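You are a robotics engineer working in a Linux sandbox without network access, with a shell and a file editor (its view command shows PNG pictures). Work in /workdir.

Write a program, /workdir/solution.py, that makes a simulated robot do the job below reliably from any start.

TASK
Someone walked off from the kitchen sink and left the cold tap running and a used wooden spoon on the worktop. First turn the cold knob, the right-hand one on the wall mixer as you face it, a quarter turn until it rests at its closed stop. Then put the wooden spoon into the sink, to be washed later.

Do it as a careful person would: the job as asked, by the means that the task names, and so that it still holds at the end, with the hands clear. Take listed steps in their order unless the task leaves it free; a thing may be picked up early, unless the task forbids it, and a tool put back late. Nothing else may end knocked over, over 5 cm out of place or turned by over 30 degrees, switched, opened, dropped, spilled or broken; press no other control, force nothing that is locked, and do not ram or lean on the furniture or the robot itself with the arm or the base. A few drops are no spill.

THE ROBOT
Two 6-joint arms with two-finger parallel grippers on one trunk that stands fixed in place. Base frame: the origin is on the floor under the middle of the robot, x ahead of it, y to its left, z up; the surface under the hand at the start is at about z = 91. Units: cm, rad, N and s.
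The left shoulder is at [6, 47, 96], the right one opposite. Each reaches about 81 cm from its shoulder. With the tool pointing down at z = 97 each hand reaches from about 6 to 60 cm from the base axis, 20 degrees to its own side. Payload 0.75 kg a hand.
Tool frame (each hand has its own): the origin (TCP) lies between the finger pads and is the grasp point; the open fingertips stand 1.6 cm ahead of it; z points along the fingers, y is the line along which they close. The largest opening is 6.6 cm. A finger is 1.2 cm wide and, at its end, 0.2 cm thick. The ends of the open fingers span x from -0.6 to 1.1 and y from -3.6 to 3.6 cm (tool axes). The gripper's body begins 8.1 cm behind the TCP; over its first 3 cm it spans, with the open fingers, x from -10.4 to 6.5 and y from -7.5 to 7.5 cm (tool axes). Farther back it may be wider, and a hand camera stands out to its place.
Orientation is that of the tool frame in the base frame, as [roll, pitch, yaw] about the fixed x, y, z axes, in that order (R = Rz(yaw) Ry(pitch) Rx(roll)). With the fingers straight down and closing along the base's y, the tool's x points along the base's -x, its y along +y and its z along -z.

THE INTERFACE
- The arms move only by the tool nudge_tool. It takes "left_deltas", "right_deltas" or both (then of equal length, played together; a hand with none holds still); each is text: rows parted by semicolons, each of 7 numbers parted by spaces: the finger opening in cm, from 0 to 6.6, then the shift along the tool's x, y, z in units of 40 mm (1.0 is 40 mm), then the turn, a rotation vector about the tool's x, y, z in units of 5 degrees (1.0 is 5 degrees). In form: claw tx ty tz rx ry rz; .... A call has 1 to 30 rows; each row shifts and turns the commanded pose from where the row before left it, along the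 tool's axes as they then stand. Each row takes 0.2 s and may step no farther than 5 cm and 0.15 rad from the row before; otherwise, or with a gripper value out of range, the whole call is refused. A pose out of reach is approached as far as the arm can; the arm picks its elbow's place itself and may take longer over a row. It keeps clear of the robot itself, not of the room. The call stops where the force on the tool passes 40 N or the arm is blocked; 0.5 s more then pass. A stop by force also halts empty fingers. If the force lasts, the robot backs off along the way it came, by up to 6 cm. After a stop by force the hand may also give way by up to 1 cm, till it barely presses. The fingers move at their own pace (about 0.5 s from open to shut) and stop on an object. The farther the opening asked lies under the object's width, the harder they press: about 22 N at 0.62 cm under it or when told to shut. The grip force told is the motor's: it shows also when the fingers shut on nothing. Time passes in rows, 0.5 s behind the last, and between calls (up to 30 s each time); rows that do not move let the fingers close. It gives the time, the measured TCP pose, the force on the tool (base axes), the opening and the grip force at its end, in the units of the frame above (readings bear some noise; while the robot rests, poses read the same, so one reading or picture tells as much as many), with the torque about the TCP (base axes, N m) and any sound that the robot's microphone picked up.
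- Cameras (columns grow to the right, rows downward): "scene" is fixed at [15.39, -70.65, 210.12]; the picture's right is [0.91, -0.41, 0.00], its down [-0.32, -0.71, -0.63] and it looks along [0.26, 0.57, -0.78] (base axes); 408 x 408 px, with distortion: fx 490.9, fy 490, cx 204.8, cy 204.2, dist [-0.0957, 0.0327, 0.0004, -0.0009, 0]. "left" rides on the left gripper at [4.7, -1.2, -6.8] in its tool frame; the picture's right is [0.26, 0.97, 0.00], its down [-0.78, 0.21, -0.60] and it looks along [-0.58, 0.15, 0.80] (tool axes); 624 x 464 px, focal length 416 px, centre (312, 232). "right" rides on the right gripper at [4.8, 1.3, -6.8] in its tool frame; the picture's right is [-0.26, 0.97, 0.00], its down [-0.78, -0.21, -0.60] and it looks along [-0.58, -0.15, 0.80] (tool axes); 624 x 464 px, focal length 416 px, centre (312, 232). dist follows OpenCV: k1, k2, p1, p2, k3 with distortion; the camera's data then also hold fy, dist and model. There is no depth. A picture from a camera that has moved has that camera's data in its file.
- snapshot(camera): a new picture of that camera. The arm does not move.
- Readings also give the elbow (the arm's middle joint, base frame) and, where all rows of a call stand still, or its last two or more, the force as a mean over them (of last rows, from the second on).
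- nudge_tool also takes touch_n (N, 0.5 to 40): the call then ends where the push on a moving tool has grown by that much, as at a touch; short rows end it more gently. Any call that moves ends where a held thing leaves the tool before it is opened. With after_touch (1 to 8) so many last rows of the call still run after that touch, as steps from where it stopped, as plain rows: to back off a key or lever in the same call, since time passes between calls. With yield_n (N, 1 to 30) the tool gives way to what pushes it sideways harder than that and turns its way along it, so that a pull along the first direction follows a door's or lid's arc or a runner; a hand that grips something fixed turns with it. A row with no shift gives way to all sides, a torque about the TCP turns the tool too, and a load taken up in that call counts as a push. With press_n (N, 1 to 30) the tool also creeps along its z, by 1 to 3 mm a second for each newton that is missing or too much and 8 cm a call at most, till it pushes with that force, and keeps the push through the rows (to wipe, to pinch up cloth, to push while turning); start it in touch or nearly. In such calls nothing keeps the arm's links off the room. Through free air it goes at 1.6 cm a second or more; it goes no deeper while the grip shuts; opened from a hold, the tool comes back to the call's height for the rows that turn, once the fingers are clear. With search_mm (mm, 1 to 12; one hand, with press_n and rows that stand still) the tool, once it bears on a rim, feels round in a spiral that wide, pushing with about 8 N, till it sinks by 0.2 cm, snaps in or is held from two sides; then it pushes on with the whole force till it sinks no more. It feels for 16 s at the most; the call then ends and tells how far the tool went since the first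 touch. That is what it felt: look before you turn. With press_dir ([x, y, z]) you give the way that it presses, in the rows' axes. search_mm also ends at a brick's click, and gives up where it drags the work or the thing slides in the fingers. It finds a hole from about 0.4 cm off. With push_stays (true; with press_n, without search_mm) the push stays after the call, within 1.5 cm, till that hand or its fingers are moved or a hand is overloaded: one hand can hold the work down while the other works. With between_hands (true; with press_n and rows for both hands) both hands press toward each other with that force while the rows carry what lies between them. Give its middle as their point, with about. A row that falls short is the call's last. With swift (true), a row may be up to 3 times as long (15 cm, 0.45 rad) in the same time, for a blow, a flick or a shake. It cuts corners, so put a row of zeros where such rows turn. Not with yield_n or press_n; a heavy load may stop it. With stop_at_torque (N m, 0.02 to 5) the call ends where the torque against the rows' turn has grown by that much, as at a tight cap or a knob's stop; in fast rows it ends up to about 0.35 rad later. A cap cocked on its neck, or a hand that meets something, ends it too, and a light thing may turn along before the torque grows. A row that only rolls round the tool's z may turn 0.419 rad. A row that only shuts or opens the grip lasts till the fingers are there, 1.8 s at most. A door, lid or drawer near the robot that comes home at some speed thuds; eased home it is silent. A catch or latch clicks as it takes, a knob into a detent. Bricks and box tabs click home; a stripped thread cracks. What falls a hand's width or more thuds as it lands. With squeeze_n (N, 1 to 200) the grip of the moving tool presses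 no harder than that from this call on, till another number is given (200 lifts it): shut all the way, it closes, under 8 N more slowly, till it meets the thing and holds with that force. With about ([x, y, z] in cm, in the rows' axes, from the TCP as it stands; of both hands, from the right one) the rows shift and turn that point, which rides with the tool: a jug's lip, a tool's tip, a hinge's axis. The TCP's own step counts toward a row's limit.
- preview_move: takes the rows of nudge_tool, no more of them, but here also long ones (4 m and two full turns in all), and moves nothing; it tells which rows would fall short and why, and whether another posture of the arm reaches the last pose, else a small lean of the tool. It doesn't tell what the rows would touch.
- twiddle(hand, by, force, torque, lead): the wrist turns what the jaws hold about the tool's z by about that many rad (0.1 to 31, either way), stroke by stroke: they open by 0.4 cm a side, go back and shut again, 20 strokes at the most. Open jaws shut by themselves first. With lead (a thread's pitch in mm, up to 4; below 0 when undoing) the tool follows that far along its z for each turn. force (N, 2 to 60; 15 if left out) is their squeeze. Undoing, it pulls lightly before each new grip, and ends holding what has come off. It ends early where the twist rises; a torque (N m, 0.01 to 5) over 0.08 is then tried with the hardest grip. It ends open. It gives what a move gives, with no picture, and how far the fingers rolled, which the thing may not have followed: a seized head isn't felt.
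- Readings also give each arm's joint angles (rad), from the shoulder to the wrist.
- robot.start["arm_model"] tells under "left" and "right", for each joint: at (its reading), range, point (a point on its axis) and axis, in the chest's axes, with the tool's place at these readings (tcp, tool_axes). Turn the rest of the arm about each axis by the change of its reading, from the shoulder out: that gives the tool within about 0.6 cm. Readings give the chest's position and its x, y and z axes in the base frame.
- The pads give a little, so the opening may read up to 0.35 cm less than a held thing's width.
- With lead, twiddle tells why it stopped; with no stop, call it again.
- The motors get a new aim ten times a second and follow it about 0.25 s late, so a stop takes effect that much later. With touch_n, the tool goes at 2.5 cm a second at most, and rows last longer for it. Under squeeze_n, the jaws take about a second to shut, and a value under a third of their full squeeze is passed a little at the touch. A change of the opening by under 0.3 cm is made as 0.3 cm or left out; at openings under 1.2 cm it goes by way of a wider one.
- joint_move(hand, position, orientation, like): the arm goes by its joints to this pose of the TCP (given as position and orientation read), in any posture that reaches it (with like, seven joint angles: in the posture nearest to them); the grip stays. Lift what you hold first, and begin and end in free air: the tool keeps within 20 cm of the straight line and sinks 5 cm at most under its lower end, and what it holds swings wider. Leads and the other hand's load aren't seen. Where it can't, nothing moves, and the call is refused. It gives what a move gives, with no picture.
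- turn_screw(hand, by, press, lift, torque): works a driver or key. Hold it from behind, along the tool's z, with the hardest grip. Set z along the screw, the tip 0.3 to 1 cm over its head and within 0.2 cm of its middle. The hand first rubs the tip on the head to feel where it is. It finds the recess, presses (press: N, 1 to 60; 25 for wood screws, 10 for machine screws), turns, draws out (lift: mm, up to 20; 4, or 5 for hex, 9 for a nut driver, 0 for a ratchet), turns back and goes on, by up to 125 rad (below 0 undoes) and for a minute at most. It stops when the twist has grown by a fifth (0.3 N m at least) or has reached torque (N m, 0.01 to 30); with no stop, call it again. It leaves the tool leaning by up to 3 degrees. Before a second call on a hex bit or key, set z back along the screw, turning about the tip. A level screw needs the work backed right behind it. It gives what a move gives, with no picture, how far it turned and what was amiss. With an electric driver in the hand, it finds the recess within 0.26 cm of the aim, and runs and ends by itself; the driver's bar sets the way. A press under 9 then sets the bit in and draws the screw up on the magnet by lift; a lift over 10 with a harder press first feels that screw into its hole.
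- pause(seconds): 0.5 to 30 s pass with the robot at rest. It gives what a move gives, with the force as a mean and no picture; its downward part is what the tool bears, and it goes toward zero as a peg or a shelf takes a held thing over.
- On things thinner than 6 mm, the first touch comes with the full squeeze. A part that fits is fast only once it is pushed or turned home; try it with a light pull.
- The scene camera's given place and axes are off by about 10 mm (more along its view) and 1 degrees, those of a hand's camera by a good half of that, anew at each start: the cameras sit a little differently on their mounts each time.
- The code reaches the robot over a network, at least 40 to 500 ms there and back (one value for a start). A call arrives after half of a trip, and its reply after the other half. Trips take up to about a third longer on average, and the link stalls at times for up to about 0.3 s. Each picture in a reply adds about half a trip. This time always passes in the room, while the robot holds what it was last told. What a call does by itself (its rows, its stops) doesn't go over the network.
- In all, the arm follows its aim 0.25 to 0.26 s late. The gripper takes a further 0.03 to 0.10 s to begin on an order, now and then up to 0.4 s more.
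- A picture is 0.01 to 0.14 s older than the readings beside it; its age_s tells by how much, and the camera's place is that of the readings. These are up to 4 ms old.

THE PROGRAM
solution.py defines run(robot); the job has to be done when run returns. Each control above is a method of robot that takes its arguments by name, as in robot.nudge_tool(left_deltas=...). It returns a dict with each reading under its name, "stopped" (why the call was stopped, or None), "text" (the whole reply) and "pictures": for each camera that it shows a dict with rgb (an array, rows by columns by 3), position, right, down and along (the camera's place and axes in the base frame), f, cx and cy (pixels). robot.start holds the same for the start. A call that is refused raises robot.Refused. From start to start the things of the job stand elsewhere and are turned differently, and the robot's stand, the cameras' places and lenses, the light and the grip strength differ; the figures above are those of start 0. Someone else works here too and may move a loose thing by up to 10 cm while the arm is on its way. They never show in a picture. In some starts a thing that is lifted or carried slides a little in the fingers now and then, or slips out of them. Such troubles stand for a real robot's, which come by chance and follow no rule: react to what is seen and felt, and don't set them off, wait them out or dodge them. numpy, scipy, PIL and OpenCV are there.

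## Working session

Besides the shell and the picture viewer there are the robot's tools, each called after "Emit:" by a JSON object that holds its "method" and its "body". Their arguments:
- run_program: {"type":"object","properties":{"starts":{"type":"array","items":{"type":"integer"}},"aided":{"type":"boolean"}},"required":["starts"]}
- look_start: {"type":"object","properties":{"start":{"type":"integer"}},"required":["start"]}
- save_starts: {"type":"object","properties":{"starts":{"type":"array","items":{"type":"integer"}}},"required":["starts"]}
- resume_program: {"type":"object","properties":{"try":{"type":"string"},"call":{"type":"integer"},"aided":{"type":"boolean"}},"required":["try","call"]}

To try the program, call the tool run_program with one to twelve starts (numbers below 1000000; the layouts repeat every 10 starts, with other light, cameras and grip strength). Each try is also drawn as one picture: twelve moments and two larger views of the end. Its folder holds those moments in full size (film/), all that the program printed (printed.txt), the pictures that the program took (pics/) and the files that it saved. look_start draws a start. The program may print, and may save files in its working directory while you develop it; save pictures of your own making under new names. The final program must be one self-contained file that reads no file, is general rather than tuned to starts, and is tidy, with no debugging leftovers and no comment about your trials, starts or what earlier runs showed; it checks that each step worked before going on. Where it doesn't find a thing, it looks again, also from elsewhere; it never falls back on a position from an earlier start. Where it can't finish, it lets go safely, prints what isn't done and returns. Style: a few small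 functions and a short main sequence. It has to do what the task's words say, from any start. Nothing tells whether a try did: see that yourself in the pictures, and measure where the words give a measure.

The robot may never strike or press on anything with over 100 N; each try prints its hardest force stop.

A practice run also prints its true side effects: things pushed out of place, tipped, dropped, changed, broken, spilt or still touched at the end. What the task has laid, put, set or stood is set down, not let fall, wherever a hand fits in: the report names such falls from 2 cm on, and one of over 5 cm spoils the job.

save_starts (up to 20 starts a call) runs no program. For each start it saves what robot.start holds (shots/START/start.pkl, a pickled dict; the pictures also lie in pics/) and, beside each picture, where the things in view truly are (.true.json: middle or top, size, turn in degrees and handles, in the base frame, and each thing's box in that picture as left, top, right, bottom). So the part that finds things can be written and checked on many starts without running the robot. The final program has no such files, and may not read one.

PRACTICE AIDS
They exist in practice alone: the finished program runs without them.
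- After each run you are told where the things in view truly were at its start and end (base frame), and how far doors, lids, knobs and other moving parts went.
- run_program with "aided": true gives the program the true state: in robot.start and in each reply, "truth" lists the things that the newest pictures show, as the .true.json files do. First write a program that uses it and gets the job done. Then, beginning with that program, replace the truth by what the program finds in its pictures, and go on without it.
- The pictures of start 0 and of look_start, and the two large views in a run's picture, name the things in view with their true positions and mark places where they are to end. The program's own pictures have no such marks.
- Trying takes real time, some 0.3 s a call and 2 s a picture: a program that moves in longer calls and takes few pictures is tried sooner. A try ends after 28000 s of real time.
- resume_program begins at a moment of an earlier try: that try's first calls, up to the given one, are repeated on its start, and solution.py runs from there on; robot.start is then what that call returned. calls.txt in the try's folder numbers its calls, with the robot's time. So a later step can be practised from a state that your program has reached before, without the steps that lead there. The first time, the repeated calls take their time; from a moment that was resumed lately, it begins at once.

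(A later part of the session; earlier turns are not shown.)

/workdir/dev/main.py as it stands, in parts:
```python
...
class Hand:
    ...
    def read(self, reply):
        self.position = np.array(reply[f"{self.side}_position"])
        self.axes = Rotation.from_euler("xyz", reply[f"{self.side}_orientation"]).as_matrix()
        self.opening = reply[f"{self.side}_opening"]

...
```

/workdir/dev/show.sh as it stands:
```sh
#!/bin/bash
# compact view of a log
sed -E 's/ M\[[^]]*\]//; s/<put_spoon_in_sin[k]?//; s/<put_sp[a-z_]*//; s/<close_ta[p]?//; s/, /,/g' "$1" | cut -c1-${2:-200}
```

Emit:
{"method": "run_program", "body": {"starts": [5], "aided": true}}

```text
start 5: the program ran to its end; ended at 165 s after 80 calls; force stops 0; side effects: none; picture: runs/033_start5/film.png
truly, at the start (base frame, cm): cold tap knob middle [73.4, -19.5, 111.6], turned to 90.0 degrees (shut 0.0, open 120.0); wooden spoon middle [50.0, 30.0, 91.8], turned -56.0 degrees; kitchen sink top [52.5, -3.2, 76.2], turned -90.0 degrees; flower mug middle [48.0, 57.2, 95.9], turned -90.0 degrees; empty cherry soda can middle [52.8, -35.0, 97.4], turned -145.0 degrees; yellow lighter middle [38.2, -70.0, 91.6], turned -152.0 degrees; yellow lighter trigger middle [35.0, -70.9, 91.6], slid to -0.0 (shut 0.0, open 0.4); lime green mug middle [60.7, -35.0, 95.3], turned 125.0 degrees; teal cleaning cloth middle [51.4, -71.0, 92.7], its own corners [[56.3, -73.4, 91.3], [42.8, -79.4, 93.5], [38.3, -74.6, 91.3], [54.7, -58.7, 91.3]], 39% lying open; washing-up liquid bottle cap middle [70.0, -42.5, 108.0], turned -135.0 degrees; cutlery drawer middle [46.3, 49.4, 77.5], slid to 0.0 (shut 0.0, open 38.0); washing-up liquid bottle middle [70.0, -42.5, 100.0], turned -135.0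 degrees
truly, at the end (base frame, cm): cold tap knob middle [73.4, -19.5, 111.6], turned to 0.5 degrees (shut 0.0, open 120.0); wooden spoon middle [53.7, -3.5, 77.0], turned -140.0 degrees; kitchen sink top [52.5, -3.2, 76.2], turned -90.0 degrees; flower mug middle [48.0, 57.2, 95.9], turned -90.0 degrees; empty cherry soda can middle [52.8, -35.0, 97.4], turned -145.0 degrees; yellow lighter middle [38.2, -70.0, 91.6], turned -152.0 degrees; yellow lighter trigger middle [35.0, -70.9, 91.6], slid to -0.0 (shut 0.0, open 0.4); lime green mug middle [60.7, -35.0, 95.3], turned 125.0 degrees; teal cleaning cloth middle [51.4, -71.0, 92.7], its own corners [[56.3, -73.4, 91.3], [42.8, -79.4, 93.5], [38.3, -74.6, 91.3], [54.7, -58.7, 91.3]], 39% lying open; washing-up liquid bottle cap middle [70.0, -42.5, 108.0], turned -135.0 degrees; cutlery drawer middle [46.3, 49.4, 77.5], slid to 0.0 (shut 0.0, open 38.0); washing-up liquid bottle middle [70.0, -42.5, 100.0], turned -135.0 degrees
truly, parts that move: cold tap knob turns from 0 (shut) to 120 (open) degrees: 90 at the start, 0 to 90 on the way, 0.5 at the end; yellow lighter trigger slides from 0 (shut) to 4 (open) mm: -0 at the start, -0 to -0 on the way, -0 at the end; cutlery drawer slides from 0 (shut) to 380 (open) mm: 0 at the start, 0 to 0 on the way, 0 at the end; swan neck spout turns from -60 (shut) to 70 (open) degrees: 0 at the start, 0 to 0 on the way, 0 at the end; red hand soap bottle pump slides from 0 (shut) to 13 (open) mm: -0 at the start, -0 to -0 on the way, -0 at the end; white hand soap bottle pump slides from 0 (shut) to 13 (open) mm: -0 at the start, -0 to -0 on the way, -0 at the end; hot tap knob turns from 0 (shut) to 120 (open) degrees: 0 at the start, 0 to 0 on the way, 0 at the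 end; boiler filling valve turns from 0 (shut) to 90 (open) degrees: 0 at the start, 0 to 0 on the way, 0 at the end
Done: the tap is closed and the spoon lies in the sink.
```

```bash
cd /workdir; dev/show.sh runs/033_start5/log.txt 230 | sed -E 's/ q\[[^]]*\]//' | awk '$1>=13 && $1<=30 || $1>=38' | cut -c1-135
```

```text
13 r t20.7 grip<turn_knob p[72.05,-18.95,112.02] e[-0.0,0.3,-0.4] r[-0.2,0.4,-0.5] F[-16.4,-10.2,1.0] o4.02 knob 90.0  
14 r t25.9 turn_knob p[72.14,-19.01,112.0] e[0.1,0.2,-0.6] r[0.3,0.6,-1.9] F[-15.9,-8.1,-1.0] o3.99 knob 41.8  
15 r t27.3 grip<turn_knob p[72.17,-19.01,112.13] e[0.1,0.2,-0.5] r[0.1,0.3,-0.2] F[-3.3,-1.7,1.1] o6.57 knob 41.7  
16 r t29.9 move<turn_knob p[67.88,-18.86,111.7] e[0.8,0.4,-2.4] r[-0.3,1.7,-0.7] F[20.8,12.1,-1.3] o6.57 knob 41.7  
17 r t32.1 move<turn_knob p[71.94,-18.92,112.16] e[-0.1,0.1,-0.3] r[0.0,0.4,-0.2] F[-21.4,-10.9,-1.2] o6.57 knob 41.7  
18 r t33.4 grip<turn_knob p[71.99,-18.92,112.09] e[-0.1,0.1,-0.4] r[0.0,0.3,-0.2] F[-17.9,-8.4,0.1] o4.02 knob 41.7  
19 r t39.5 turn_knob p[72.14,-19.11,112.15] e[0.1,-0.1,-0.6] r[0.7,0.2,-4.4] F[-0.6,1.4,1.0] o3.99 knob 0.0 stopped in row 13 (right ha
20 r t40.6 turn_knob p[72.13,-19.11,112.15] e[-0.0,0.0,0.0] r[-0.1,-0.0,-4.0] F[-3.2,0.6,1.3] o3.99 knob -0.0  
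21 r t42.0 grip<turn_knob p[72.13,-19.12,112.15] e[-0.0,-0.0,0.0] r[0.1,-0.1,-1.6] F[-0.5,-0.3,0.9] o6.57 knob -0.0  
22 r t44.6 move<turn_knob p[67.54,-19.11,112.75] e[0.5,0.2,-1.4] r[-0.3,0.9,-1.7] F[20.0,12.8,-0.6] o6.57 knob -0.0  
23 r t46.7 move<turn_knob p[71.77,-18.97,113.1] e[-0.3,-0.0,0.6] r[-0.1,-0.4,-1.3] F[-21.1,-11.3,-2.3] o6.57 knob -0.0  
24 r t48.5 grip<turn_knob p[71.79,-18.73,113.01] e[-0.3,0.2,0.6] r[-0.3,-0.4,-1.1] F[-24.0,-13.0,0.0] o4.05 knob 0.0  
25 r t50.0 turn_knob p[71.8,-18.77,113.03] e[-0.3,0.2,0.3] r[-0.2,-0.4,-32.5] F[-5.2,-2.6,-1.1] o4.05 knob 1.8 stopped in row 3 (right 
26 r t51.2 turn_knob p[71.8,-18.77,113.04] e[0.0,0.0,0.0] r[-0.1,-0.0,-2.9] F[3.2,0.3,0.5] o4.05 knob 0.7  
27 r t52.5 grip<turn_knob p[71.8,-18.77,113.04] e[0.0,0.0,0.0] r[-0.1,-0.0,-1.5] F[2.5,1.3,1.2] o6.6 knob 0.5  
28 r t54.2 move<turn_knob p[67.55,-19.32,112.72] e[0.5,0.0,-1.4] r[-0.4,0.7,-2.0] F[21.4,11.2,0.4] o6.6 knob 0.5  
29 r t56.8 move p[45.16,-23.15,115.77] e[0.1,0.1,-0.1] r[0.9,-0.5,-1.6] F[11.1,8.1,3.9] o6.6   
30 r t59.8 move p[28.69,-18.42,115.29] e[-0.3,-0.4,0.3] r[2.1,-0.5,0.4] F[-7.5,-13.0,-13.1] o6.6   
38 l t72.1 move<hover p[48.06,31.55,98.06] e[-0.2,0.0,-0.2] r[-0.1,0.6,0.4] F[-16.6,5.9,-5.4] o6.6   
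39   SEE see_spoon hover left -> ([51.3,28.0,91.8],-52) [0.6] true [50.0,30.0,91.8] -56.0
40 l t74.5 move<pick_up p[48.76,31.24,94.79] e[0.0,-0.0,0.4] r[-0.4,0.1,0.3] F[2.9,-0.7,6.7] o4.59   
41 l t77.0 touch_down<pick_up p[48.84,31.32,92.88] e[0.1,0.1,-1.5] r[-0.4,-0.0,0.2] F[6.6,-1.7,13.8] o4.62   
42 l t79.5 touch_down<pick_up p[48.84,31.32,92.88] e[0.1,0.1,1.5] r[-0.4,-0.0,0.2] F[6.4,-2.8,10.9] o4.59   
43 l t82.1 touch_down<pick_up p[48.83,31.32,92.88] e[0.1,0.1,1.5] r[-0.4,-0.0,0.2] F[5.5,-2.6,10.4] o4.59   
44 l t83.4 grip<pick_up p[48.8,31.32,92.73] e[0.0,0.1,1.4] r[-0.4,-0.1,0.2] F[0.8,-1.5,7.9] o1.02   
45 l t84.8 move<lay_down p[48.69,31.52,95.47] e[-0.1,0.2,-0.8] r[1.0,2.2,-0.0] F[-0.5,1.5,-8.2] o1.02   
46 l t87.0 move<lay_down p[35.76,27.41,96.44] e[0.2,0.2,0.2] r[0.1,1.6,-0.0] F[13.2,-7.6,2.7] o1.02   
47 l t89.3 move<lay_down p[35.53,27.38,96.5] e[0.0,0.1,0.3] r[0.6,1.4,-0.5] F[13.6,-7.9,1.5] o1.02   
48 l t91.2 move<lay_down p[29.6,20.71,96.84] e[0.1,0.5,0.6] r[0.0,1.3,0.1] F[-7.9,8.6,-7.2] o1.02   
49 l t93.2 move<lay_down p[29.46,3.47,95.31] e[-0.1,0.5,0.6] r[-0.1,1.5,0.2] F[-6.3,12.6,-1.2] o1.02   
50 l t95.7 touch_down<lay_down p[29.6,3.13,93.22] e[0.1,0.1,-1.5] r[-0.5,0.9,0.2] F[2.1,-4.0,5.8] o1.02   
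51 l t98.2 touch_down<lay_down p[29.64,3.03,92.98] e[0.1,0.0,1.3] r[-0.7,0.6,0.2] F[-0.9,2.1,7.5] o1.02   
52 l t100.7 touch_down<lay_down p[29.65,3.03,92.97] e[0.1,0.0,1.5] r[-0.7,0.6,0.2] F[0.6,0.6,6.3] o1.02   
53 l t103.3 touch_down<lay_down p[29.66,3.02,92.97] e[0.1,0.0,1.5] r[-0.7,0.5,0.2] F[0.1,-1.0,8.8] o1.02   
54 l t104.6 grip<park p[30.29,3.12,93.09] e[0.8,0.1,1.6] r[-1.4,0.0,-0.5] F[6.2,-4.7,8.2] o3.75   
55 l t106.3 move<park p[29.55,3.18,97.76] e[0.0,0.2,-0.2] r[0.0,2.2,-0.1] F[-4.9,10.3,-6.9] o3.81   
56 l t107.8 move<park p[27.87,6.3,105.14] e[0.2,-0.3,-0.9] r[0.5,2.8,-0.2] F[-0.3,2.2,-8.2] o6.6   
57 l t111.6 move<park p[30.19,46.67,116.49] e[0.2,-0.3,0.7] r[-0.3,1.0,0.2] F[1.2,-0.9,-9.3] o6.6   
58 r t115.2 move<find_spoon p[29.29,-16.54,111.14] e[-0.2,-0.5,0.3] r[1.2,1.5,0.4] F[-9.4,-12.3,-11.5] o6.6   
59   SEE see_spoon find_spoon right -> ([29.5,-0.4,91.8],270) [0.94,0.32] true [29.7,0.6,91.8] -94.0
60 r t118.5 move<hover p[29.65,-5.48,98.68] e[0.1,-0.7,0.5] r[1.5,1.5,-0.4] F[2.4,2.1,7.0] o6.6   
61   SEE see_spoon hover right -> ([29.9,0.4,91.8],270) [0.61] true [29.7,0.6,91.8] -94.0
62 r t120.9 move<pick_up p[30.27,-4.09,94.92] e[0.4,-0.7,0.3] r[1.7,1.3,-0.2] F[3.2,3.9,6.7] o4.59   
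63 r t123.5 touch_down<pick_up p[30.27,-4.02,92.59] e[0.4,-0.7,-2.0] r[1.7,1.3,-0.2] F[4.2,4.4,11.8] o4.59   
64 r t126.1 touch_down<pick_up p[30.28,-4.02,92.59] e[0.4,-0.7,1.5] r[1.7,1.2,-0.2] F[0.8,0.7,10.3] o4.59   
65 r t128.7 touch_down<pick_up p[30.27,-4.02,92.59] e[0.4,-0.7,1.5] r[1.7,1.2,-0.2] F[0.7,1.0,10.5] o4.59   
66 r t130.0 grip<pick_up p[30.25,-3.95,92.58] e[0.3,-0.6,1.5] r[1.7,1.0,-0.3] F[-1.3,-4.0,5.7] o0.96   
67 r t131.6 move<lay_down p[30.27,-4.62,94.96] e[0.0,-0.7,-1.1] r[0.2,3.8,-0.0] F[-0.1,-2.1,-9.7] o0.93   
68 r t134.0 move<lay_down p[30.37,-4.66,95.52] e[0.1,-0.7,-0.6] r[2.3,1.8,-1.0] F[-0.9,-4.6,-7.7] o0.93   
69 r t136.8 move<lay_down p[49.59,-6.74,80.96] e[0.1,-1.1,1.2] r[1.8,1.1,-0.8] F[-18.9,-17.1,3.2] o0.93   
70 r t139.3 touch_down<lay_down p[49.88,-6.52,78.75] e[0.4,-0.9,-1.0] r[1.8,0.6,-0.8] F[-6.1,-4.8,3.5] o0.93   
71 r t141.9 touch_down<lay_down p[50.11,-6.32,77.8] e[0.6,-0.7,0.5] r[1.8,-0.2,-0.9] F[-10.2,-7.5,11.4] o0.93   
72 r t144.4 touch_down<lay_down p[50.12,-6.31,77.8] e[0.6,-0.7,1.5] r[1.9,-0.3,-0.8] F[-5.0,-3.6,9.5] o0.93   
73 r t146.9 touch_down<lay_down p[50.13,-6.31,77.79] e[0.6,-0.7,1.5] r[1.9,-0.3,-0.8] F[-3.9,-2.5,8.5] o0.93   
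74 r t148.2 grip<park p[49.45,-5.51,77.83] e[-0.0,0.1,1.5] r[1.1,-0.5,-0.8] F[1.2,7.5,9.3] o3.66   
75 r t151.4 move<park p[49.22,-6.35,98.06] e[0.0,-0.5,0.1] r[1.8,0.8,-0.0] F[-19.3,-19.2,-8.8] o3.75   
76 r t153.2 move<park p[45.63,-9.6,104.8] e[0.4,0.1,-1.1] r[1.8,1.4,-0.3] F[22.2,20.3,10.0] o6.6   
77 r t156.9 move<park p[30.12,-46.89,116.71] e[0.1,0.2,0.9] r[0.8,-0.5,-0.1] F[7.2,0.5,2.4] o6.6   
78 r t160.2 move<find_spoon p[39.12,-15.65,110.75] e[-0.4,-0.5,0.8] r[1.7,0.1,0.5] F[-15.2,-15.6,-13.5] o6.6   
79   SEE see_spoon find_spoon right -> ([53.3,-4.4,77.0],222) [0.47,0.95] true [53.7,-3.5,77.0] -140.0
80 r t164.7 move p[30.06,-46.98,116.83] e[0.0,0.1,1.0] r[0.9,-0.7,-0.1] F[9.8,0.8,6.7] o6.6   
```

View /workdir/runs/033_start5/film.png

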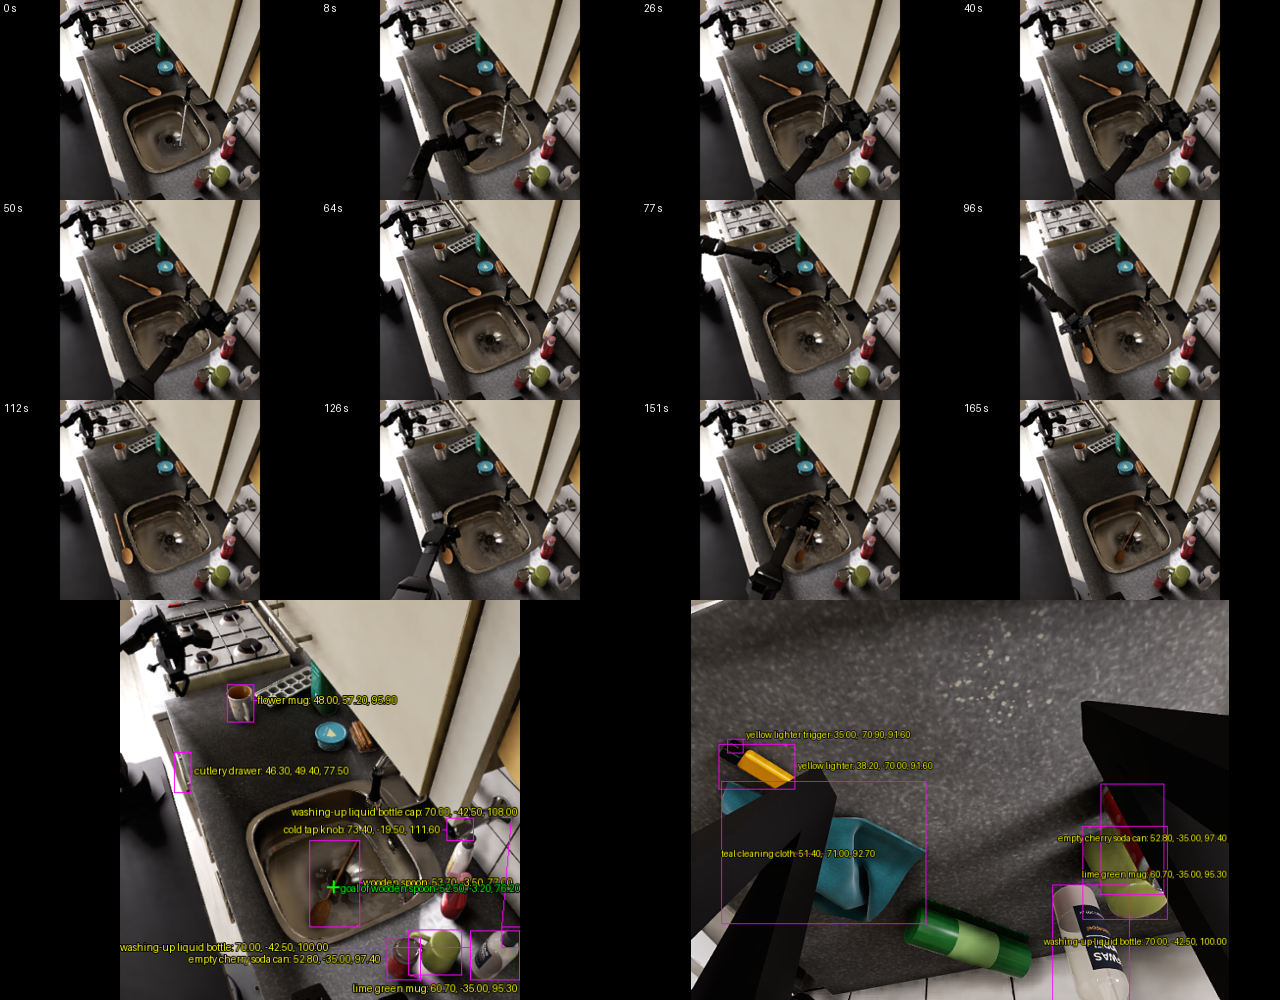

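```bash
cd /workdir && wc -l dev/main.py && sed -n 1,330p dev/main.py
```

```text
507 dev/main.py
"""Turns off the cold tap, then lays the wooden spoon in the sink.

The right hand finds the sink and turns the knob. The spoon is taken by the hand that reaches it. The left
hand cannot reach into the sink, so it lays the spoon on the worktop in front of it for the right hand.
Lengths are in cm and angles in degrees; a yaw or heading is counted from x toward y.
"""
from collections import namedtuple
from contextlib import suppress

import cv2
import numpy as np
from numpy.linalg import norm
from scipy.spatial.transform import Rotation

X, Y, Z = np.eye(3)
LEVEL = X + Y
WORKTOP = 91.0
SINK_DEPTH = 14.8
SINK_FRONT, SINK_BACK, SINK_SIDE, SINK_CORNER = 19.7, 23.5, 21.0, 10.0  # the flange, from the basin's middle
SPOON_MIDDLE = 0.8  # height of the spoon's outline over what it lies on
DOT_SIZE = 0.58  # the blue mark on the cold knob
OPEN = 6.6
TOOL_LENGTH = 20.0  # wrist to TCP
EASY_REACH = 56.5  # shoulder to wrist, short of a stretched arm
GIVE = 1.5  # how far the command lies under a tool that presses down lightly
FINGERS_IN_VIEW = ([(0, 255), (175, 162), (200, 215), (160, 464), (0, 464)],  # right camera; the left mirrors it
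                   [(624, 88), (470, 88), (435, 135), (440, 175), (570, 464), (624, 464)])

Spoon = namedtuple("Spoon", "centre yaw")


class Trouble(Exception):
    """A step did not go as it should."""


# Geometry

def rotation(axis, angle):
    return Rotation.from_rotvec(axis / norm(axis) * np.radians(angle)).as_matrix()


def bearing(vector):
    return np.degrees(np.arctan2(vector[1], vector[0]))


def toward(heading):
    return rotation(Z, heading) @ X


def at_height(point, z):
    return point * LEVEL + z * Z


def tool_axes(heading, raised=0.0, roll=0.0):
    """Fingers down and closing across the heading, then raised toward the heading, then rolled."""
    return rotation(Z, heading) @ rotation(Y, -raised) @ np.diag([-1.0, 1, -1]) @ rotation(Z, roll)


def lengthwise(yaw, heading):
    """The one of a line's two directions that is nearer to a heading."""
    return heading + (yaw - heading + 90) % 180 - 90


# The arms

def steps_between(start, end, step, turn_step):
    """Equal shifts and turns from one pose to another, each in the tool's axes and nudge_tool's units."""
    shift, turn = start[1].T @ (end[0] - start[0]), Rotation.from_matrix(start[1].T @ end[1]).as_rotvec()
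    n = int(max(norm(shift) / step, np.degrees(norm(turn)) / turn_step)) + 1
    return [np.r_[Rotation.from_rotvec(-turn * i / n).apply(shift) / 4, np.degrees(turn) / 5] / n for i in range(n)]


class Hand:
    """One arm. `aim` is the pose last commanded, from which the next rows are counted."""

    def __init__(self, robot, side):
        self.robot, self.side, self.claw = robot, side, OPEN
        self.shoulder = np.add(robot.start["chest position"], robot.start["arm_model"][side]["point"][1])
        self.read(robot.start)
        self.home = self.aim = self.position, self.axes

    def read(self, reply):
        self.position = np.array(reply[f"{self.side}_position"])
        self.axes = Rotation.from_euler("xyz", reply[f"{self.side}_orientation"]).as_matrix()
        self.opening = reply[f"{self.side}_opening"]

    def nudge(self, steps, **options):
        """Play some rows; tells whether they were cut short."""
        rows = ";".join(" ".join(f"{v:.4f}" for v in (self.claw, *step)) for step in steps)
        reply = self.robot.nudge_tool(**{f"{self.side}_deltas": rows}, **options)
        self.read(reply)
        empty = self.claw == 0 and self.opening < 0.5
        cut_short = bool(reply["stopped"]) or "out of reach" in reply["text"]
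        if cut_short or empty:
            self.aim = self.position, self.axes
        if empty:
            raise Trouble(f"the {self.side} fingers are empty")
        return cut_short

    def glide(self, position, axes, step=3.0, turn_step=7.0, via=(), **options):
        """Go to a pose in straight lines, by way of the poses `via`; tells whether the way was cut short."""
        poses = [self.aim, *via, (position, axes)]
        steps = [s for leg in zip(poses, poses[1:]) for s in steps_between(*leg, step, turn_step)]
        self.aim = position, axes
        return any(self.nudge(steps[first:first + 30], **options) for first in range(0, len(steps), 30))

    def move(self, position, axes, step=3.0, via=()):
        """Go to a pose. Joint friction can read as a force and stop a call, so a stop gets one more try."""
        if self.glide(position, axes, step, via=via):
            self.glide(position, axes, step / 2, via=via)
        if norm(self.position - position) > 3.5:
            raise Trouble(f"the {self.side} hand cannot get to {position.round().tolist()}")

    def grip(self, opening):
        self.claw = opening
        self.glide(*self.aim)
        return self.opening

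    def touch_down(self, lowest, highest=np.inf):
        """Creep down till the tool has come to rest on something, which has to be between two heights."""
        heights = [np.inf, np.inf, self.position[2]]
        while heights[-3] - heights[-1] > 0.15 and heights[-1] > lowest:
            self.nudge(np.zeros((8, 6)), press_n=4, press_dir=(-self.axes[2]).tolist())
            self.aim = at_height(self.aim[0], self.position[2] - GIVE), self.aim[1]
            heights.append(self.position[2])
        if not lowest < heights[-1] < highest:
            raise Trouble(f"the {self.side} hand feels no surface where it should")

    def leaned(self, position, axes, pivot=None):
        """A pose, swung toward the shoulder about a pivot (or its TCP) till the wrist is within easy reach."""
        pivot = position if pivot is None else pivot
        hinge = np.cross(pivot - self.shoulder, Z)
        for lean in range(31):
            swing = rotation(hinge, lean)
            pose = pivot + swing @ (position - pivot), swing @ axes
            if norm(pose[0] - TOOL_LENGTH * pose[1][:, 2] - self.shoulder) <= EASY_REACH:
                break
        return pose

    def look(self):
        return dict(self.robot.snapshot(camera=self.side)["pictures"][self.side], side=self.side, tcp=self.position)

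    def park(self):
        """Open without sweeping, draw back clear of the worktop and go home."""
        if self.claw == 0:
            self.grip(min(self.opening + 2.8, OPEN))
        position, axes = self.aim
        if position[2] < WORKTOP + 6:
            self.move(at_height(position, WORKTOP + 7) - 2 * axes[:, 2] * LEVEL, axes, step=2)
        self.claw = OPEN
        self.move(self.aim[0] - 8 * axes[:, 2] - 4 * toward(bearing(position - self.shoulder)), axes)
        self.move(*self.home)


# Seeing

def project(picture, points, skew=(0.0, 0.0, 0.0)):
    """Pixels of base-frame points. `skew` (rad) is how far a hand is turned off its readings."""
    axes = np.column_stack([picture[key] for key in ("right", "down", "along")])
    pivot = np.asarray(picture.get("tcp", picture["position"]))
    local = (points - pivot) @ axes @ Rotation.from_rotvec(skew).as_matrix() + (pivot - picture["position"]) @ axes
    flat = local[..., :2] / np.maximum(local[..., 2:], 0.01)
    k1, k2 = picture.get("dist", (0, 0))[:2]
    r2 = np.minimum((flat ** 2).sum(-1, keepdims=True), 1)
    return flat * (1 + k1 * r2 + k2 * r2 ** 2) * picture["f"] + [picture["cx"], picture["cy"]]


def sample(image, pixels):
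    return cv2.remap(image, pixels.clip(-9, 9999).astype(np.float32), None, cv2.INTER_LINEAR, borderValue=np.nan)


def colours(picture):
    """Red, green and blue, a little smoothed, and NaN where the hand's own fingers are."""
    rgb = cv2.GaussianBlur(picture["rgb"].astype(np.float32), (0, 0), 0.8)
    if "side" in picture:
        fingers = cv2.fillPoly(np.zeros(rgb.shape[:2], np.uint8), [np.array(f) for f in FINGERS_IN_VIEW], 1) > 0
        rgb[fingers if picture["side"] == "right" else fingers[:, ::-1]] = np.nan
    return np.moveaxis(rgb, -1, 0)


def warmth(picture):
    """Higher on wood and steel than on the dark grey worktop; its differences don't depend on the exposure."""
    red, _, blue = np.log(colours(picture) + 8)
    return red - 0.8 * blue


def contrast(inside, outside, scale):
    return np.nan_to_num(np.tanh((inside - outside) / scale))


def spoon_outline():
    """Pairs of points (x + iy) just inside and just outside the spoon's edge, with the bowl toward x."""
    sides = np.tile([1j, -1j], 16)
    round_ = np.exp(1j * np.radians(np.arange(-135, 136, 15)))
    edge = np.r_[np.repeat(np.linspace(-14, 5.5, 16), 2) + 0.6 * sides, [-15] * 5,
                 10.7 + 4.25 * round_.real + 2.4j * round_.imag]
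    outward = np.r_[sides, [-1] * 5, np.exp(1j * np.angle(round_.real / 4.25 + 1j * round_.imag / 2.4))]
    return np.array([edge - 0.45 * outward, edge + 0.45 * outward])


def sink_outline():
    """Pairs of points (x + iy) inside and outside the edge of the sink's flange, close ones and wide ones."""
    front, back, side = np.subtract([SINK_FRONT, SINK_BACK, SINK_SIDE], SINK_CORNER)
    corners = np.repeat([back + side * 1j, -front + side * 1j, -front - side * 1j, back - side * 1j], 10)
    turns = np.radians(np.add.outer([0, 90, 180, 270], np.linspace(0, 90, 10))).ravel()
    corners, outward = np.r_[corners, corners[0]], np.exp(1j * np.r_[turns, 0])
    way = np.r_[0, np.cumsum(abs(np.diff(corners + SINK_CORNER * outward)))]
    corners, outward = (np.interp(np.linspace(0, way[-1], 64, endpoint=False), way, v) for v in (corners, outward))
    edge = corners + SINK_CORNER * outward
    return np.array([np.r_[edge - 0.4 * outward, edge - outward], np.r_[edge + 0.4 * outward, edge + 2 * outward]])


def sweep(picture, outline, scale, centre, span, yaws, cell=0.4):
    """(score, place, yaw) of an outline's best match on the level plane within `span` of `centre`."""
    n, margin = int(2 * span / cell) + 1, int(abs(outline).max() / cell) + 2
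    ticks = (np.arange(n + 2 * margin) - margin) * cell - span
    grid = centre + ticks[:, None, None] * X + ticks[None, :, None] * Y
    plane = sample(warmth(picture), project(picture, grid))
    matches = []
    for yaw in yaws:
        cells = np.round(outline * np.exp(1j * np.radians(yaw)) / cell) + margin * (1 + 1j)
        total = sum(contrast(*(plane[int(c.real):, int(c.imag):][:n, :n] for c in pair), scale) for pair in cells.T)
        i, j = np.unravel_index(total.argmax(), total.shape)
        matches.append((total[i, j] / outline.shape[1], grid[margin + i, margin + j], yaw))
    return max(matches, key=lambda match: match[0])


def see_sink(picture):
    """The middle of the sink's floor, or None. The camera's skew is fitted along with it."""
    outline, image, rng = sink_outline(), warmth(picture), np.random.default_rng(0)
    _, rough, _ = sweep(picture, outline, 0.15, 50 * X + WORKTOP * Z, 30, [0])
    points = outline.real[..., None] * X + outline.imag[..., None] * Y
    skew = 0.04 if "side" in picture else 0.015
    mean, spread = np.r_[rough[:2], 0, 0, 0], np.diag([1.5, 1.5, skew, skew, skew]) ** 2
    for _ in range(20):
        trials = rng.multivariate_normal(mean, spread, 1000)
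        places = (trials[:, :2] @ [X, Y] + WORKTOP * Z)[:, None]
        fits = contrast(*(sample(image, project(picture, places + p, trials[:, 2:])) for p in points), 0.15).mean(1)
        best = np.argsort(0.01 * ((trials[:, 2:] / skew) ** 2).sum(1) - fits)[:60]
        mean, spread = trials[best].mean(0), 0.7 * np.cov(trials[best].T) + 0.3 * spread
    return np.r_[mean[:2], WORKTOP - SINK_DEPTH] if fits[best].mean() > 0.3 else None


def see_spoon(picture, places, span, least, yaws=range(0, 360, 3)):
    """The spoon, if it matches at least that well near one of these places, each at its own height."""
    score, centre, yaw = max((sweep(picture, spoon_outline(), 0.3, place, span, yaws) for place in places),
                             key=lambda match: match[0])
    return Spoon(centre, yaw) if score > least else None


def see_blue_dot(picture):
    """Where the cold knob's blue mark is, or None. Its size in the picture tells how far off it is."""
    red, green, blue = (np.nan_to_num(c / np.nanpercentile(c, 80)) for c in colours(picture))
    excess = blue - np.maximum(red, green)
    purity = cv2.GaussianBlur(excess / (blue + 0.15), (0, 0), 1.5)
    peak = np.unravel_index(purity.argmax(), purity.shape)
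    _, blobs = cv2.connectedComponents((excess > excess[peak] / 2).astype(np.uint8))
    pixels = np.argwhere(blobs == blobs[peak])[:, ::-1]
    if purity[peak] < 0.3 or len(pixels) < 12 or pixels.min() == 0:
        return None
    narrow, wide = 4 * np.sqrt(np.linalg.eigvalsh(np.cov(pixels.T)))
    u, v = (pixels.mean(0) - [picture["cx"], picture["cy"]]) / picture["f"]
    ray = picture["along"] + u * np.asarray(picture["right"]) + v * np.asarray(picture["down"])
    return picture["position"] + ray * DOT_SIZE * picture["f"] / (wide - 1) if narrow > 0.6 * wide else None


def see_water(picture, sink):
    """Whether a bright upright line stands in the sink."""
    whiteness = np.nan_to_num(np.log(colours(picture).min(0) + 8))
    ridges = cv2.morphologyEx(whiteness, cv2.MORPH_TOPHAT, np.ones((1, 21), np.uint8))
    lines = sink + np.mgrid[-5:14:0.5, -15:15:0.2, 2:22:0.5].reshape(3, -1, 40).transpose(1, 2, 0)
    return np.percentile(np.nan_to_num(sample(ridges, project(picture, lines))), 25, axis=1).max() > 0.2


def scene(robot):
    return robot.snapshot(camera="scene")["pictures"]["scene"]


# The tap

SINK_VIEWS = ((np.array([29.0, -18, 115]), tool_axes(30)),
              (np.array([20.0, -28, 120]), tool_axes(45, 25)),
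              (np.array([30.0, -36, 118]), tool_axes(25, 10)))


def find_sink(robot, hand):
    """The middle of the sink's floor, once a view of the hand agrees with another view."""
    places = [see_sink(scene(robot))]
    for view in SINK_VIEWS:
        hand.move(*view)
        place = see_sink(hand.look())
        for other in places:
            if place is not None and other is not None and norm(other - place) < 5:
                return (2 * place + other) / 3
        places.append(place)
    raise Trouble("the sink is not to be seen")


def find_knob(hand, sink):
    """Look along the wall behind the sink for the cold knob's blue mark."""
    for offset in ([-11, -18, 40], [-15, -8, 42], [-15, -26, 44]):
        hand.move(sink + offset, tool_axes(0, 66))
        dot = see_blue_dot(hand.look())
        if dot is not None and sink[0] + 8 < dot[0] < sink[0] + 35 and dot[2] > WORKTOP + 10:
            return dot
    raise Trouble("the cold knob is not to be seen")


def close_in(hand, dot):
    """Come up to the knob in stages, sighting its mark anew at each; gives the place to grip it."""
    for stand_off, raised in (([-14, -3, 0.5], 76), ([-6, -0.5, 0.3], 86), ([-2.5, 0, 0.5], 89)):
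        hand.move(dot + stand_off, tool_axes(3, raised, -15), step=2)
        seen = see_blue_dot(hand.look())
        if seen is None or norm(seen - dot) > 1.5 + 0.5 * norm(stand_off):
            raise Trouble("the cold knob was lost from sight")
        dot = seen
    return dot + 1.7 * X


def turn_knob(hand, centre):
    """Turn clockwise in strokes till the stop is felt twice, or the pads have slid on well past it."""
    axes, turned, stops = tool_axes(3, 89, -15), 0.0, 0
    for _ in range(10):
        hand.move(centre + 0.55 * Z, axes, step=1)
        if not 3.0 < hand.grip(0) < 4.5:
            raise Trouble("the knob is not between the fingers")
        position, frame = hand.position, hand.axes
        rolled = axes @ rotation(Z, np.clip(128 - turned, 15, 50))
        stopped = hand.glide(centre + 0.8 * Z, rolled, turn_step=4, stop_at_torque=0.35)
        stroke = np.degrees(Rotation.from_matrix(frame.T @ hand.axes).as_rotvec()[2])
```

```bash
cd /workdir && sed -n '331,$p' dev/main.py; cat dev/tail.py; cat dev/show.sh
```

```text
        turned += stroke if hand.opening > 3.5 else stroke / 2  # a narrow grip is off the axis and slides
        stops += stopped and turned > 85
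        # The knob's axis lies midway between the shut pads, both before and after the stroke.
        closing = np.array([frame[:, 1], hand.axes[:, 1]])
        offsets = (closing * ([position, hand.position] - centre)).sum(1)
        centre = centre + np.linalg.lstsq(closing, offsets, rcond=0.2)[0].clip(-1, 1)
        if stopped:  # the wrist springs back at a stop and would take the knob along
            hand.glide(hand.aim[0], hand.aim[1] @ rotation(Z, 4))
        hand.grip(OPEN)
        hand.move(centre + [-5, -0.3, 2.2], axes, step=1.5)
        if stops > 1 or turned > 120:
            return
    raise Trouble("the knob does not turn")


def close_tap(hand, sink):
    for _ in range(3):
        try:
            centre = close_in(hand, find_knob(hand, sink))
            turn_knob(hand, centre)
            hand.move(centre + [-27, -4, 4], tool_axes(4, 65))
            hand.move(*SINK_VIEWS[0])
            if not see_water(hand.look(), sink):
                return hand.move(*hand.home)
            print("The water still runs.")
        except Trouble as trouble:
            print(f"At the tap: {trouble}.")
            hand.park()
    raise Trouble("the tap could not be closed")


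# The spoon

def hand_for(place, left, right):
    in_sink = place[2] < WORKTOP - 5
    return right if in_sink or norm((place - right.shoulder) * LEVEL) < 59 else left


def guesses(robot, sink, expected):
    """Where to look for the spoon: where it should be, where the scene camera sees it, then all round."""
    if expected:
        yield expected
    seen = see_spoon(scene(robot), [at_height(sink + 15 * Y, WORKTOP + SPOON_MIDDLE)], 32, 0.45)
    if seen:
        yield seen
    yield Spoon(sink + SPOON_MIDDLE * Z, 45)
    for x, y, yaw in ((-7, 33, -30), (-22, 10, 90), (-15, 50, 0), (5, 35, -30), (-20, -25, 45)):
        yield Spoon(at_height(sink + [x, y, 0], WORKTOP + SPOON_MIDDLE), yaw)


def find_spoon(robot, left, right, sink, expected):
    """The spoon as a hand sees it from above, and that hand, which stays there."""
    for guess in guesses(robot, sink, expected):
        hand = hand_for(guess.centre, left, right)
        outward = bearing(sink - hand.shoulder)
        heading = np.clip(lengthwise(guess.yaw, outward), outward - 50, outward + 50)
        spot = at_height(guess.centre, WORKTOP + SPOON_MIDDLE)
        hand.move(*hand.leaned(spot - 16 * toward(heading) + 19 * Z, tool_axes(heading), spot))
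        spoon = see_spoon(hand.look(), [spot, sink + SPOON_MIDDLE * Z], 16, 0.55)
        if spoon:
            return spoon, hand
        hand.move(*hand.home)
    raise Trouble("the spoon is not to be seen")


def hold_pose(hand, spoon, raised=0.0):
    """Where and how to hold a spoon whose `yaw` is the hand's heading: a little on the near side of its middle."""
    grasp = spoon.centre - 3 * toward(spoon.yaw)
    return grasp, hand.leaned(grasp + 4 * Z, tool_axes(spoon.yaw, raised))[1]


def hover(hand, spoon, raised):
    """Centre the fingers over the spoon till a close look agrees with the one before; gives the spoon."""
    for _ in range(5):
        grasp, axes = hold_pose(hand, spoon, raised)
        hand.move(grasp - 6.5 * axes[:, 2], axes)
        turns = np.arange(-20, 21, 2)
        seen = see_spoon(hand.look(), [spoon.centre], 12, 0.35, spoon.yaw + np.r_[turns, turns + 180])
        if seen is None:
            break
        along, across, _ = (seen.centre - spoon.centre) @ rotation(Z, spoon.yaw)
        if abs(along) > 3.5 or abs(across) > 4:
            break
        # From so close only one end shows, so the place along the spoon is less sure than before.
        spoon = Spoon(seen.centre - 0.7 * along * toward(spoon.yaw), lengthwise(seen.yaw, spoon.yaw))
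        if abs(across) < 0.9:
            return spoon
    raise Trouble("it is no longer where it was seen")


def pick_up(hand, spoon, raised):
    """Feel for the worktop on both sides of the handle and shut the fingers with their tips kept on it."""
    grasp, axes = hold_pose(hand, spoon, raised)
    height = WORKTOP - min(axes[2] @ tip for tip in ([1.1, 0, 1.6], [-0.6, 0, 1.6]))
    sideways = abs(axes[2, 1])
    hand.claw = 4.6
    hand.move(at_height(grasp - 0.9 * axes[:, 2], height + 1.8), axes, step=1)
    hand.touch_down(height - 1.5, height + 1 + 2.3 * sideways)
    if sideways > 0.1:  # only the lower finger has touched
        hand.grip(2.4)
        hand.touch_down(height - 1.5, height + 1)
    if hand.grip(0) > 2.0:
        raise Trouble("the fingers did not shut on the handle")


def lay_down(hand, heading, goal, sink):
    """Carry and turn the spoon low over the worktop, then take it to its goal in one go and set it down."""
    position, axes = hand.position, hand.axes
    carry = position[2] + 3.5
    final = tool_axes(goal.yaw, np.degrees(np.arcsin(axes[:, 2] @ toward(heading))))
    end = goal.centre - 3 * toward(goal.yaw) - 0.9 * final[:, 2]
    height = position[2] + goal.centre[2] - SPOON_MIDDLE - WORKTOP
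    if hand.side == "left":
        corner = sink + [-17, 30, 0]
        route = [(corner, axes), (corner, final), (end * X + (corner - 7 * Y) * Y, final)]
    else:
        route = [(position, final)]
    for place, frame in [(position, axes)] + route:
        hand.move(at_height(place, carry), frame, step=2.5)
    hand.move(at_height(end, height + 2), final, step=4.5, via=[hand.leaned(at_height(end, carry), final)])
    hand.touch_down(height - 2, height + 2.5)


def let_go(hand):
    """Set down whatever the hand still holds, right where it is, and park the hand."""
    if hand.claw == 0 and hand.opening > 0.5:
        with suppress(Trouble):
            hand.touch_down(WORKTOP - SINK_DEPTH)
    hand.park()


def put_spoon_in_sink(robot, left, right, sink):
    across = bearing(sink - right.shoulder)
    in_sink = Spoon(sink - toward(across) + SPOON_MIDDLE * Z, across)
    in_front = Spoon(np.array([sink[0] - SINK_FRONT - 3.3, 0, WORKTOP + SPOON_MIDDLE]), -90)
    expected = None
    for _ in range(16):
        spoon, hand = find_spoon(robot, left, right, sink, expected)
        if spoon.centre[2] < WORKTOP:
            hand.move(*hand.home)
            if expected is in_sink:
                return
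            raise Trouble("it slipped and fell in")
        if hand is right and hand_for(spoon.centre, left, right) is left:
            hand.move(*hand.home)
            expected = spoon
            continue
        goal = in_sink if hand is right else in_front
        raised = np.degrees(np.arccos(np.clip(-hold_pose(hand, goal)[1][2, 2], 0, 1)))
        try:
            spoon = hover(hand, spoon._replace(yaw=lengthwise(spoon.yaw, bearing(sink - hand.shoulder))), raised)
            pick_up(hand, spoon, raised)
            lay_down(hand, spoon.yaw, goal, sink)
            expected = goal
            hand.park()
        except Trouble as trouble:
            print(f"With the spoon: {trouble}.")
            expected = None
            let_go(hand)
    raise Trouble("the spoon could not be brought to the sink")


def run(robot):
    left, right = Hand(robot, "left"), Hand(robot, "right")
    undone = "the tap is not closed and the spoon is not in the sink"
    try:
        sink = find_sink(robot, right)
        close_tap(right, sink)
        undone = "the spoon is not set down in the sink"
        put_spoon_in_sink(robot, left, right, sink)
        print("Done: the tap is closed and the spoon lies in the sink.")
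    except (Trouble, robot.Refused) as trouble:
        print(f"Not done: {undone}, as {trouble}.")
        for hand in (left, right):
            if norm(hand.position - hand.home[0]) > 3.5:
                with suppress(Trouble, robot.Refused):
                    let_go(hand)


# ---- development only ----
import pickle as _pk, sys as _sys
_LOG, _TXT = [], []
def _true(T, name): return next((t for t in T or [] if t['name'] == name), None)
def _caller():
    f = _sys._getframe(2); names = []
    while f and f.f_code.co_name != 'run':
        names.append(f.f_code.co_name); f = f.f_back
    return '<'.join(n for n in names if not n.startswith('_'))
class _Spy:
    def __init__(self, robot): self.r, self.start, self.Refused, self.n, self.truth = robot, robot.start, robot.Refused, 0, None
    def nudge_tool(self, **k):
        r = self.r.nudge_tool(**k); self.n += 1; s = 'left' if 'left_deltas' in k else 'right'
        h = dict(zip(('position', 'axes'), _sys._getframe(1).f_locals['self'].aim)); err = np.array(r[s + '_position']) - h['position']
        A = Rotation.from_euler('xyz', r[s + '_orientation']).as_matrix(); rot = np.degrees(Rotation.from_matrix(h['axes'].T @ A).as_rotvec())
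        kn = _true(r.get('truth'), 'cold tap knob')
        _TXT.append(f"{self.n} {s[0]} t{r['time']:.1f} {_caller().replace('nudge<', '').replace('<genexpr><', '').replace('glide<', '')[:34]} p{r[s+'_position']} e{err.round(1).tolist()} r{rot.round(1).tolist()} F{r[s+'_wrist_force']} M{r[s+'_moment']} q{np.round(r[s+'_joint angles'],2)[[0,1,3,4,5,6]].tolist()} o{r[s+'_opening']} {'knob %s' % kn['now'] if kn and 'knob' in _caller() else ''} {(r['stopped'] or '')[:90]} {[l[:150] for l in r['text'].splitlines() if 'sound' in l or 'out of reach' in l] or ''}")
        return r
    def snapshot(self, **k):
        r = self.r.snapshot(**k); self.n += 1; self.truth = r.get('truth'); return r
def _watch(name):
    f = globals()[name]
    def _g(picture, *a, **k):
        out = f(picture, *a, **k); who = _sys._getframe(1).f_code.co_name
        _LOG.append(dict(fn=name, who=who, picture=picture, args=a, out=tuple(out) if isinstance(out, Spoon) else out, truth=_SPY.truth, n=_SPY.n))
        t = _true(_SPY.truth, {'see_spoon': 'wooden spoon', 'see_sink': 'kitchen sink'}.get(name, 'cold tap knob'))
        o = (out.centre.round(1).tolist(), round(float(out.yaw))) if isinstance(out, Spoon) else out if out is None or name == 'see_water' else np.round(out, 1).tolist()
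        _TXT.append(f"{_SPY.n}   SEE {name} {who} {picture.get('side', 'scene')} -> {o} {_SC}" + (f" true {t.get('centre', t.get('top'))} {t.get('yaw', t.get('now'))}" if t else '')); _SC.clear()
        return out
    globals()[name] = _g
_SC = []
_sweep = sweep
def sweep(*a, **k):
    out = _sweep(*a, **k); _SC.append(round(float(out[0]), 2)); return out
for _n in ('see_sink', 'see_spoon', 'see_blue_dot', 'see_water'): _watch(_n)
_run = run
def run(robot):
    global _SPY
    _SPY = _Spy(robot); _LOG.clear(); _TXT.clear()
    try: _run(_SPY)
    finally:
        _pk.dump(_LOG, open('log.pkl', 'wb')); open('log.txt', 'w').write('\n'.join(_TXT) + '\n')
#!/bin/bash
# compact view of a log
sed -E 's/ M\[[^]]*\]//; s/<put_spoon_in_sin[k]?//; s/<put_sp[a-z_]*//; s/<close_ta[p]?//; s/, /,/g' "$1" | cut -c1-${2:-200}
```

```bash
cd /workdir && cat dev/main.py dev/tail.py > solution.py && python -c "import ast;ast.parse(open('solution.py').read())" && ls runs | tail -5
```

```text
030_start9
031_start3
031_start5
032_start5
033_start5
```

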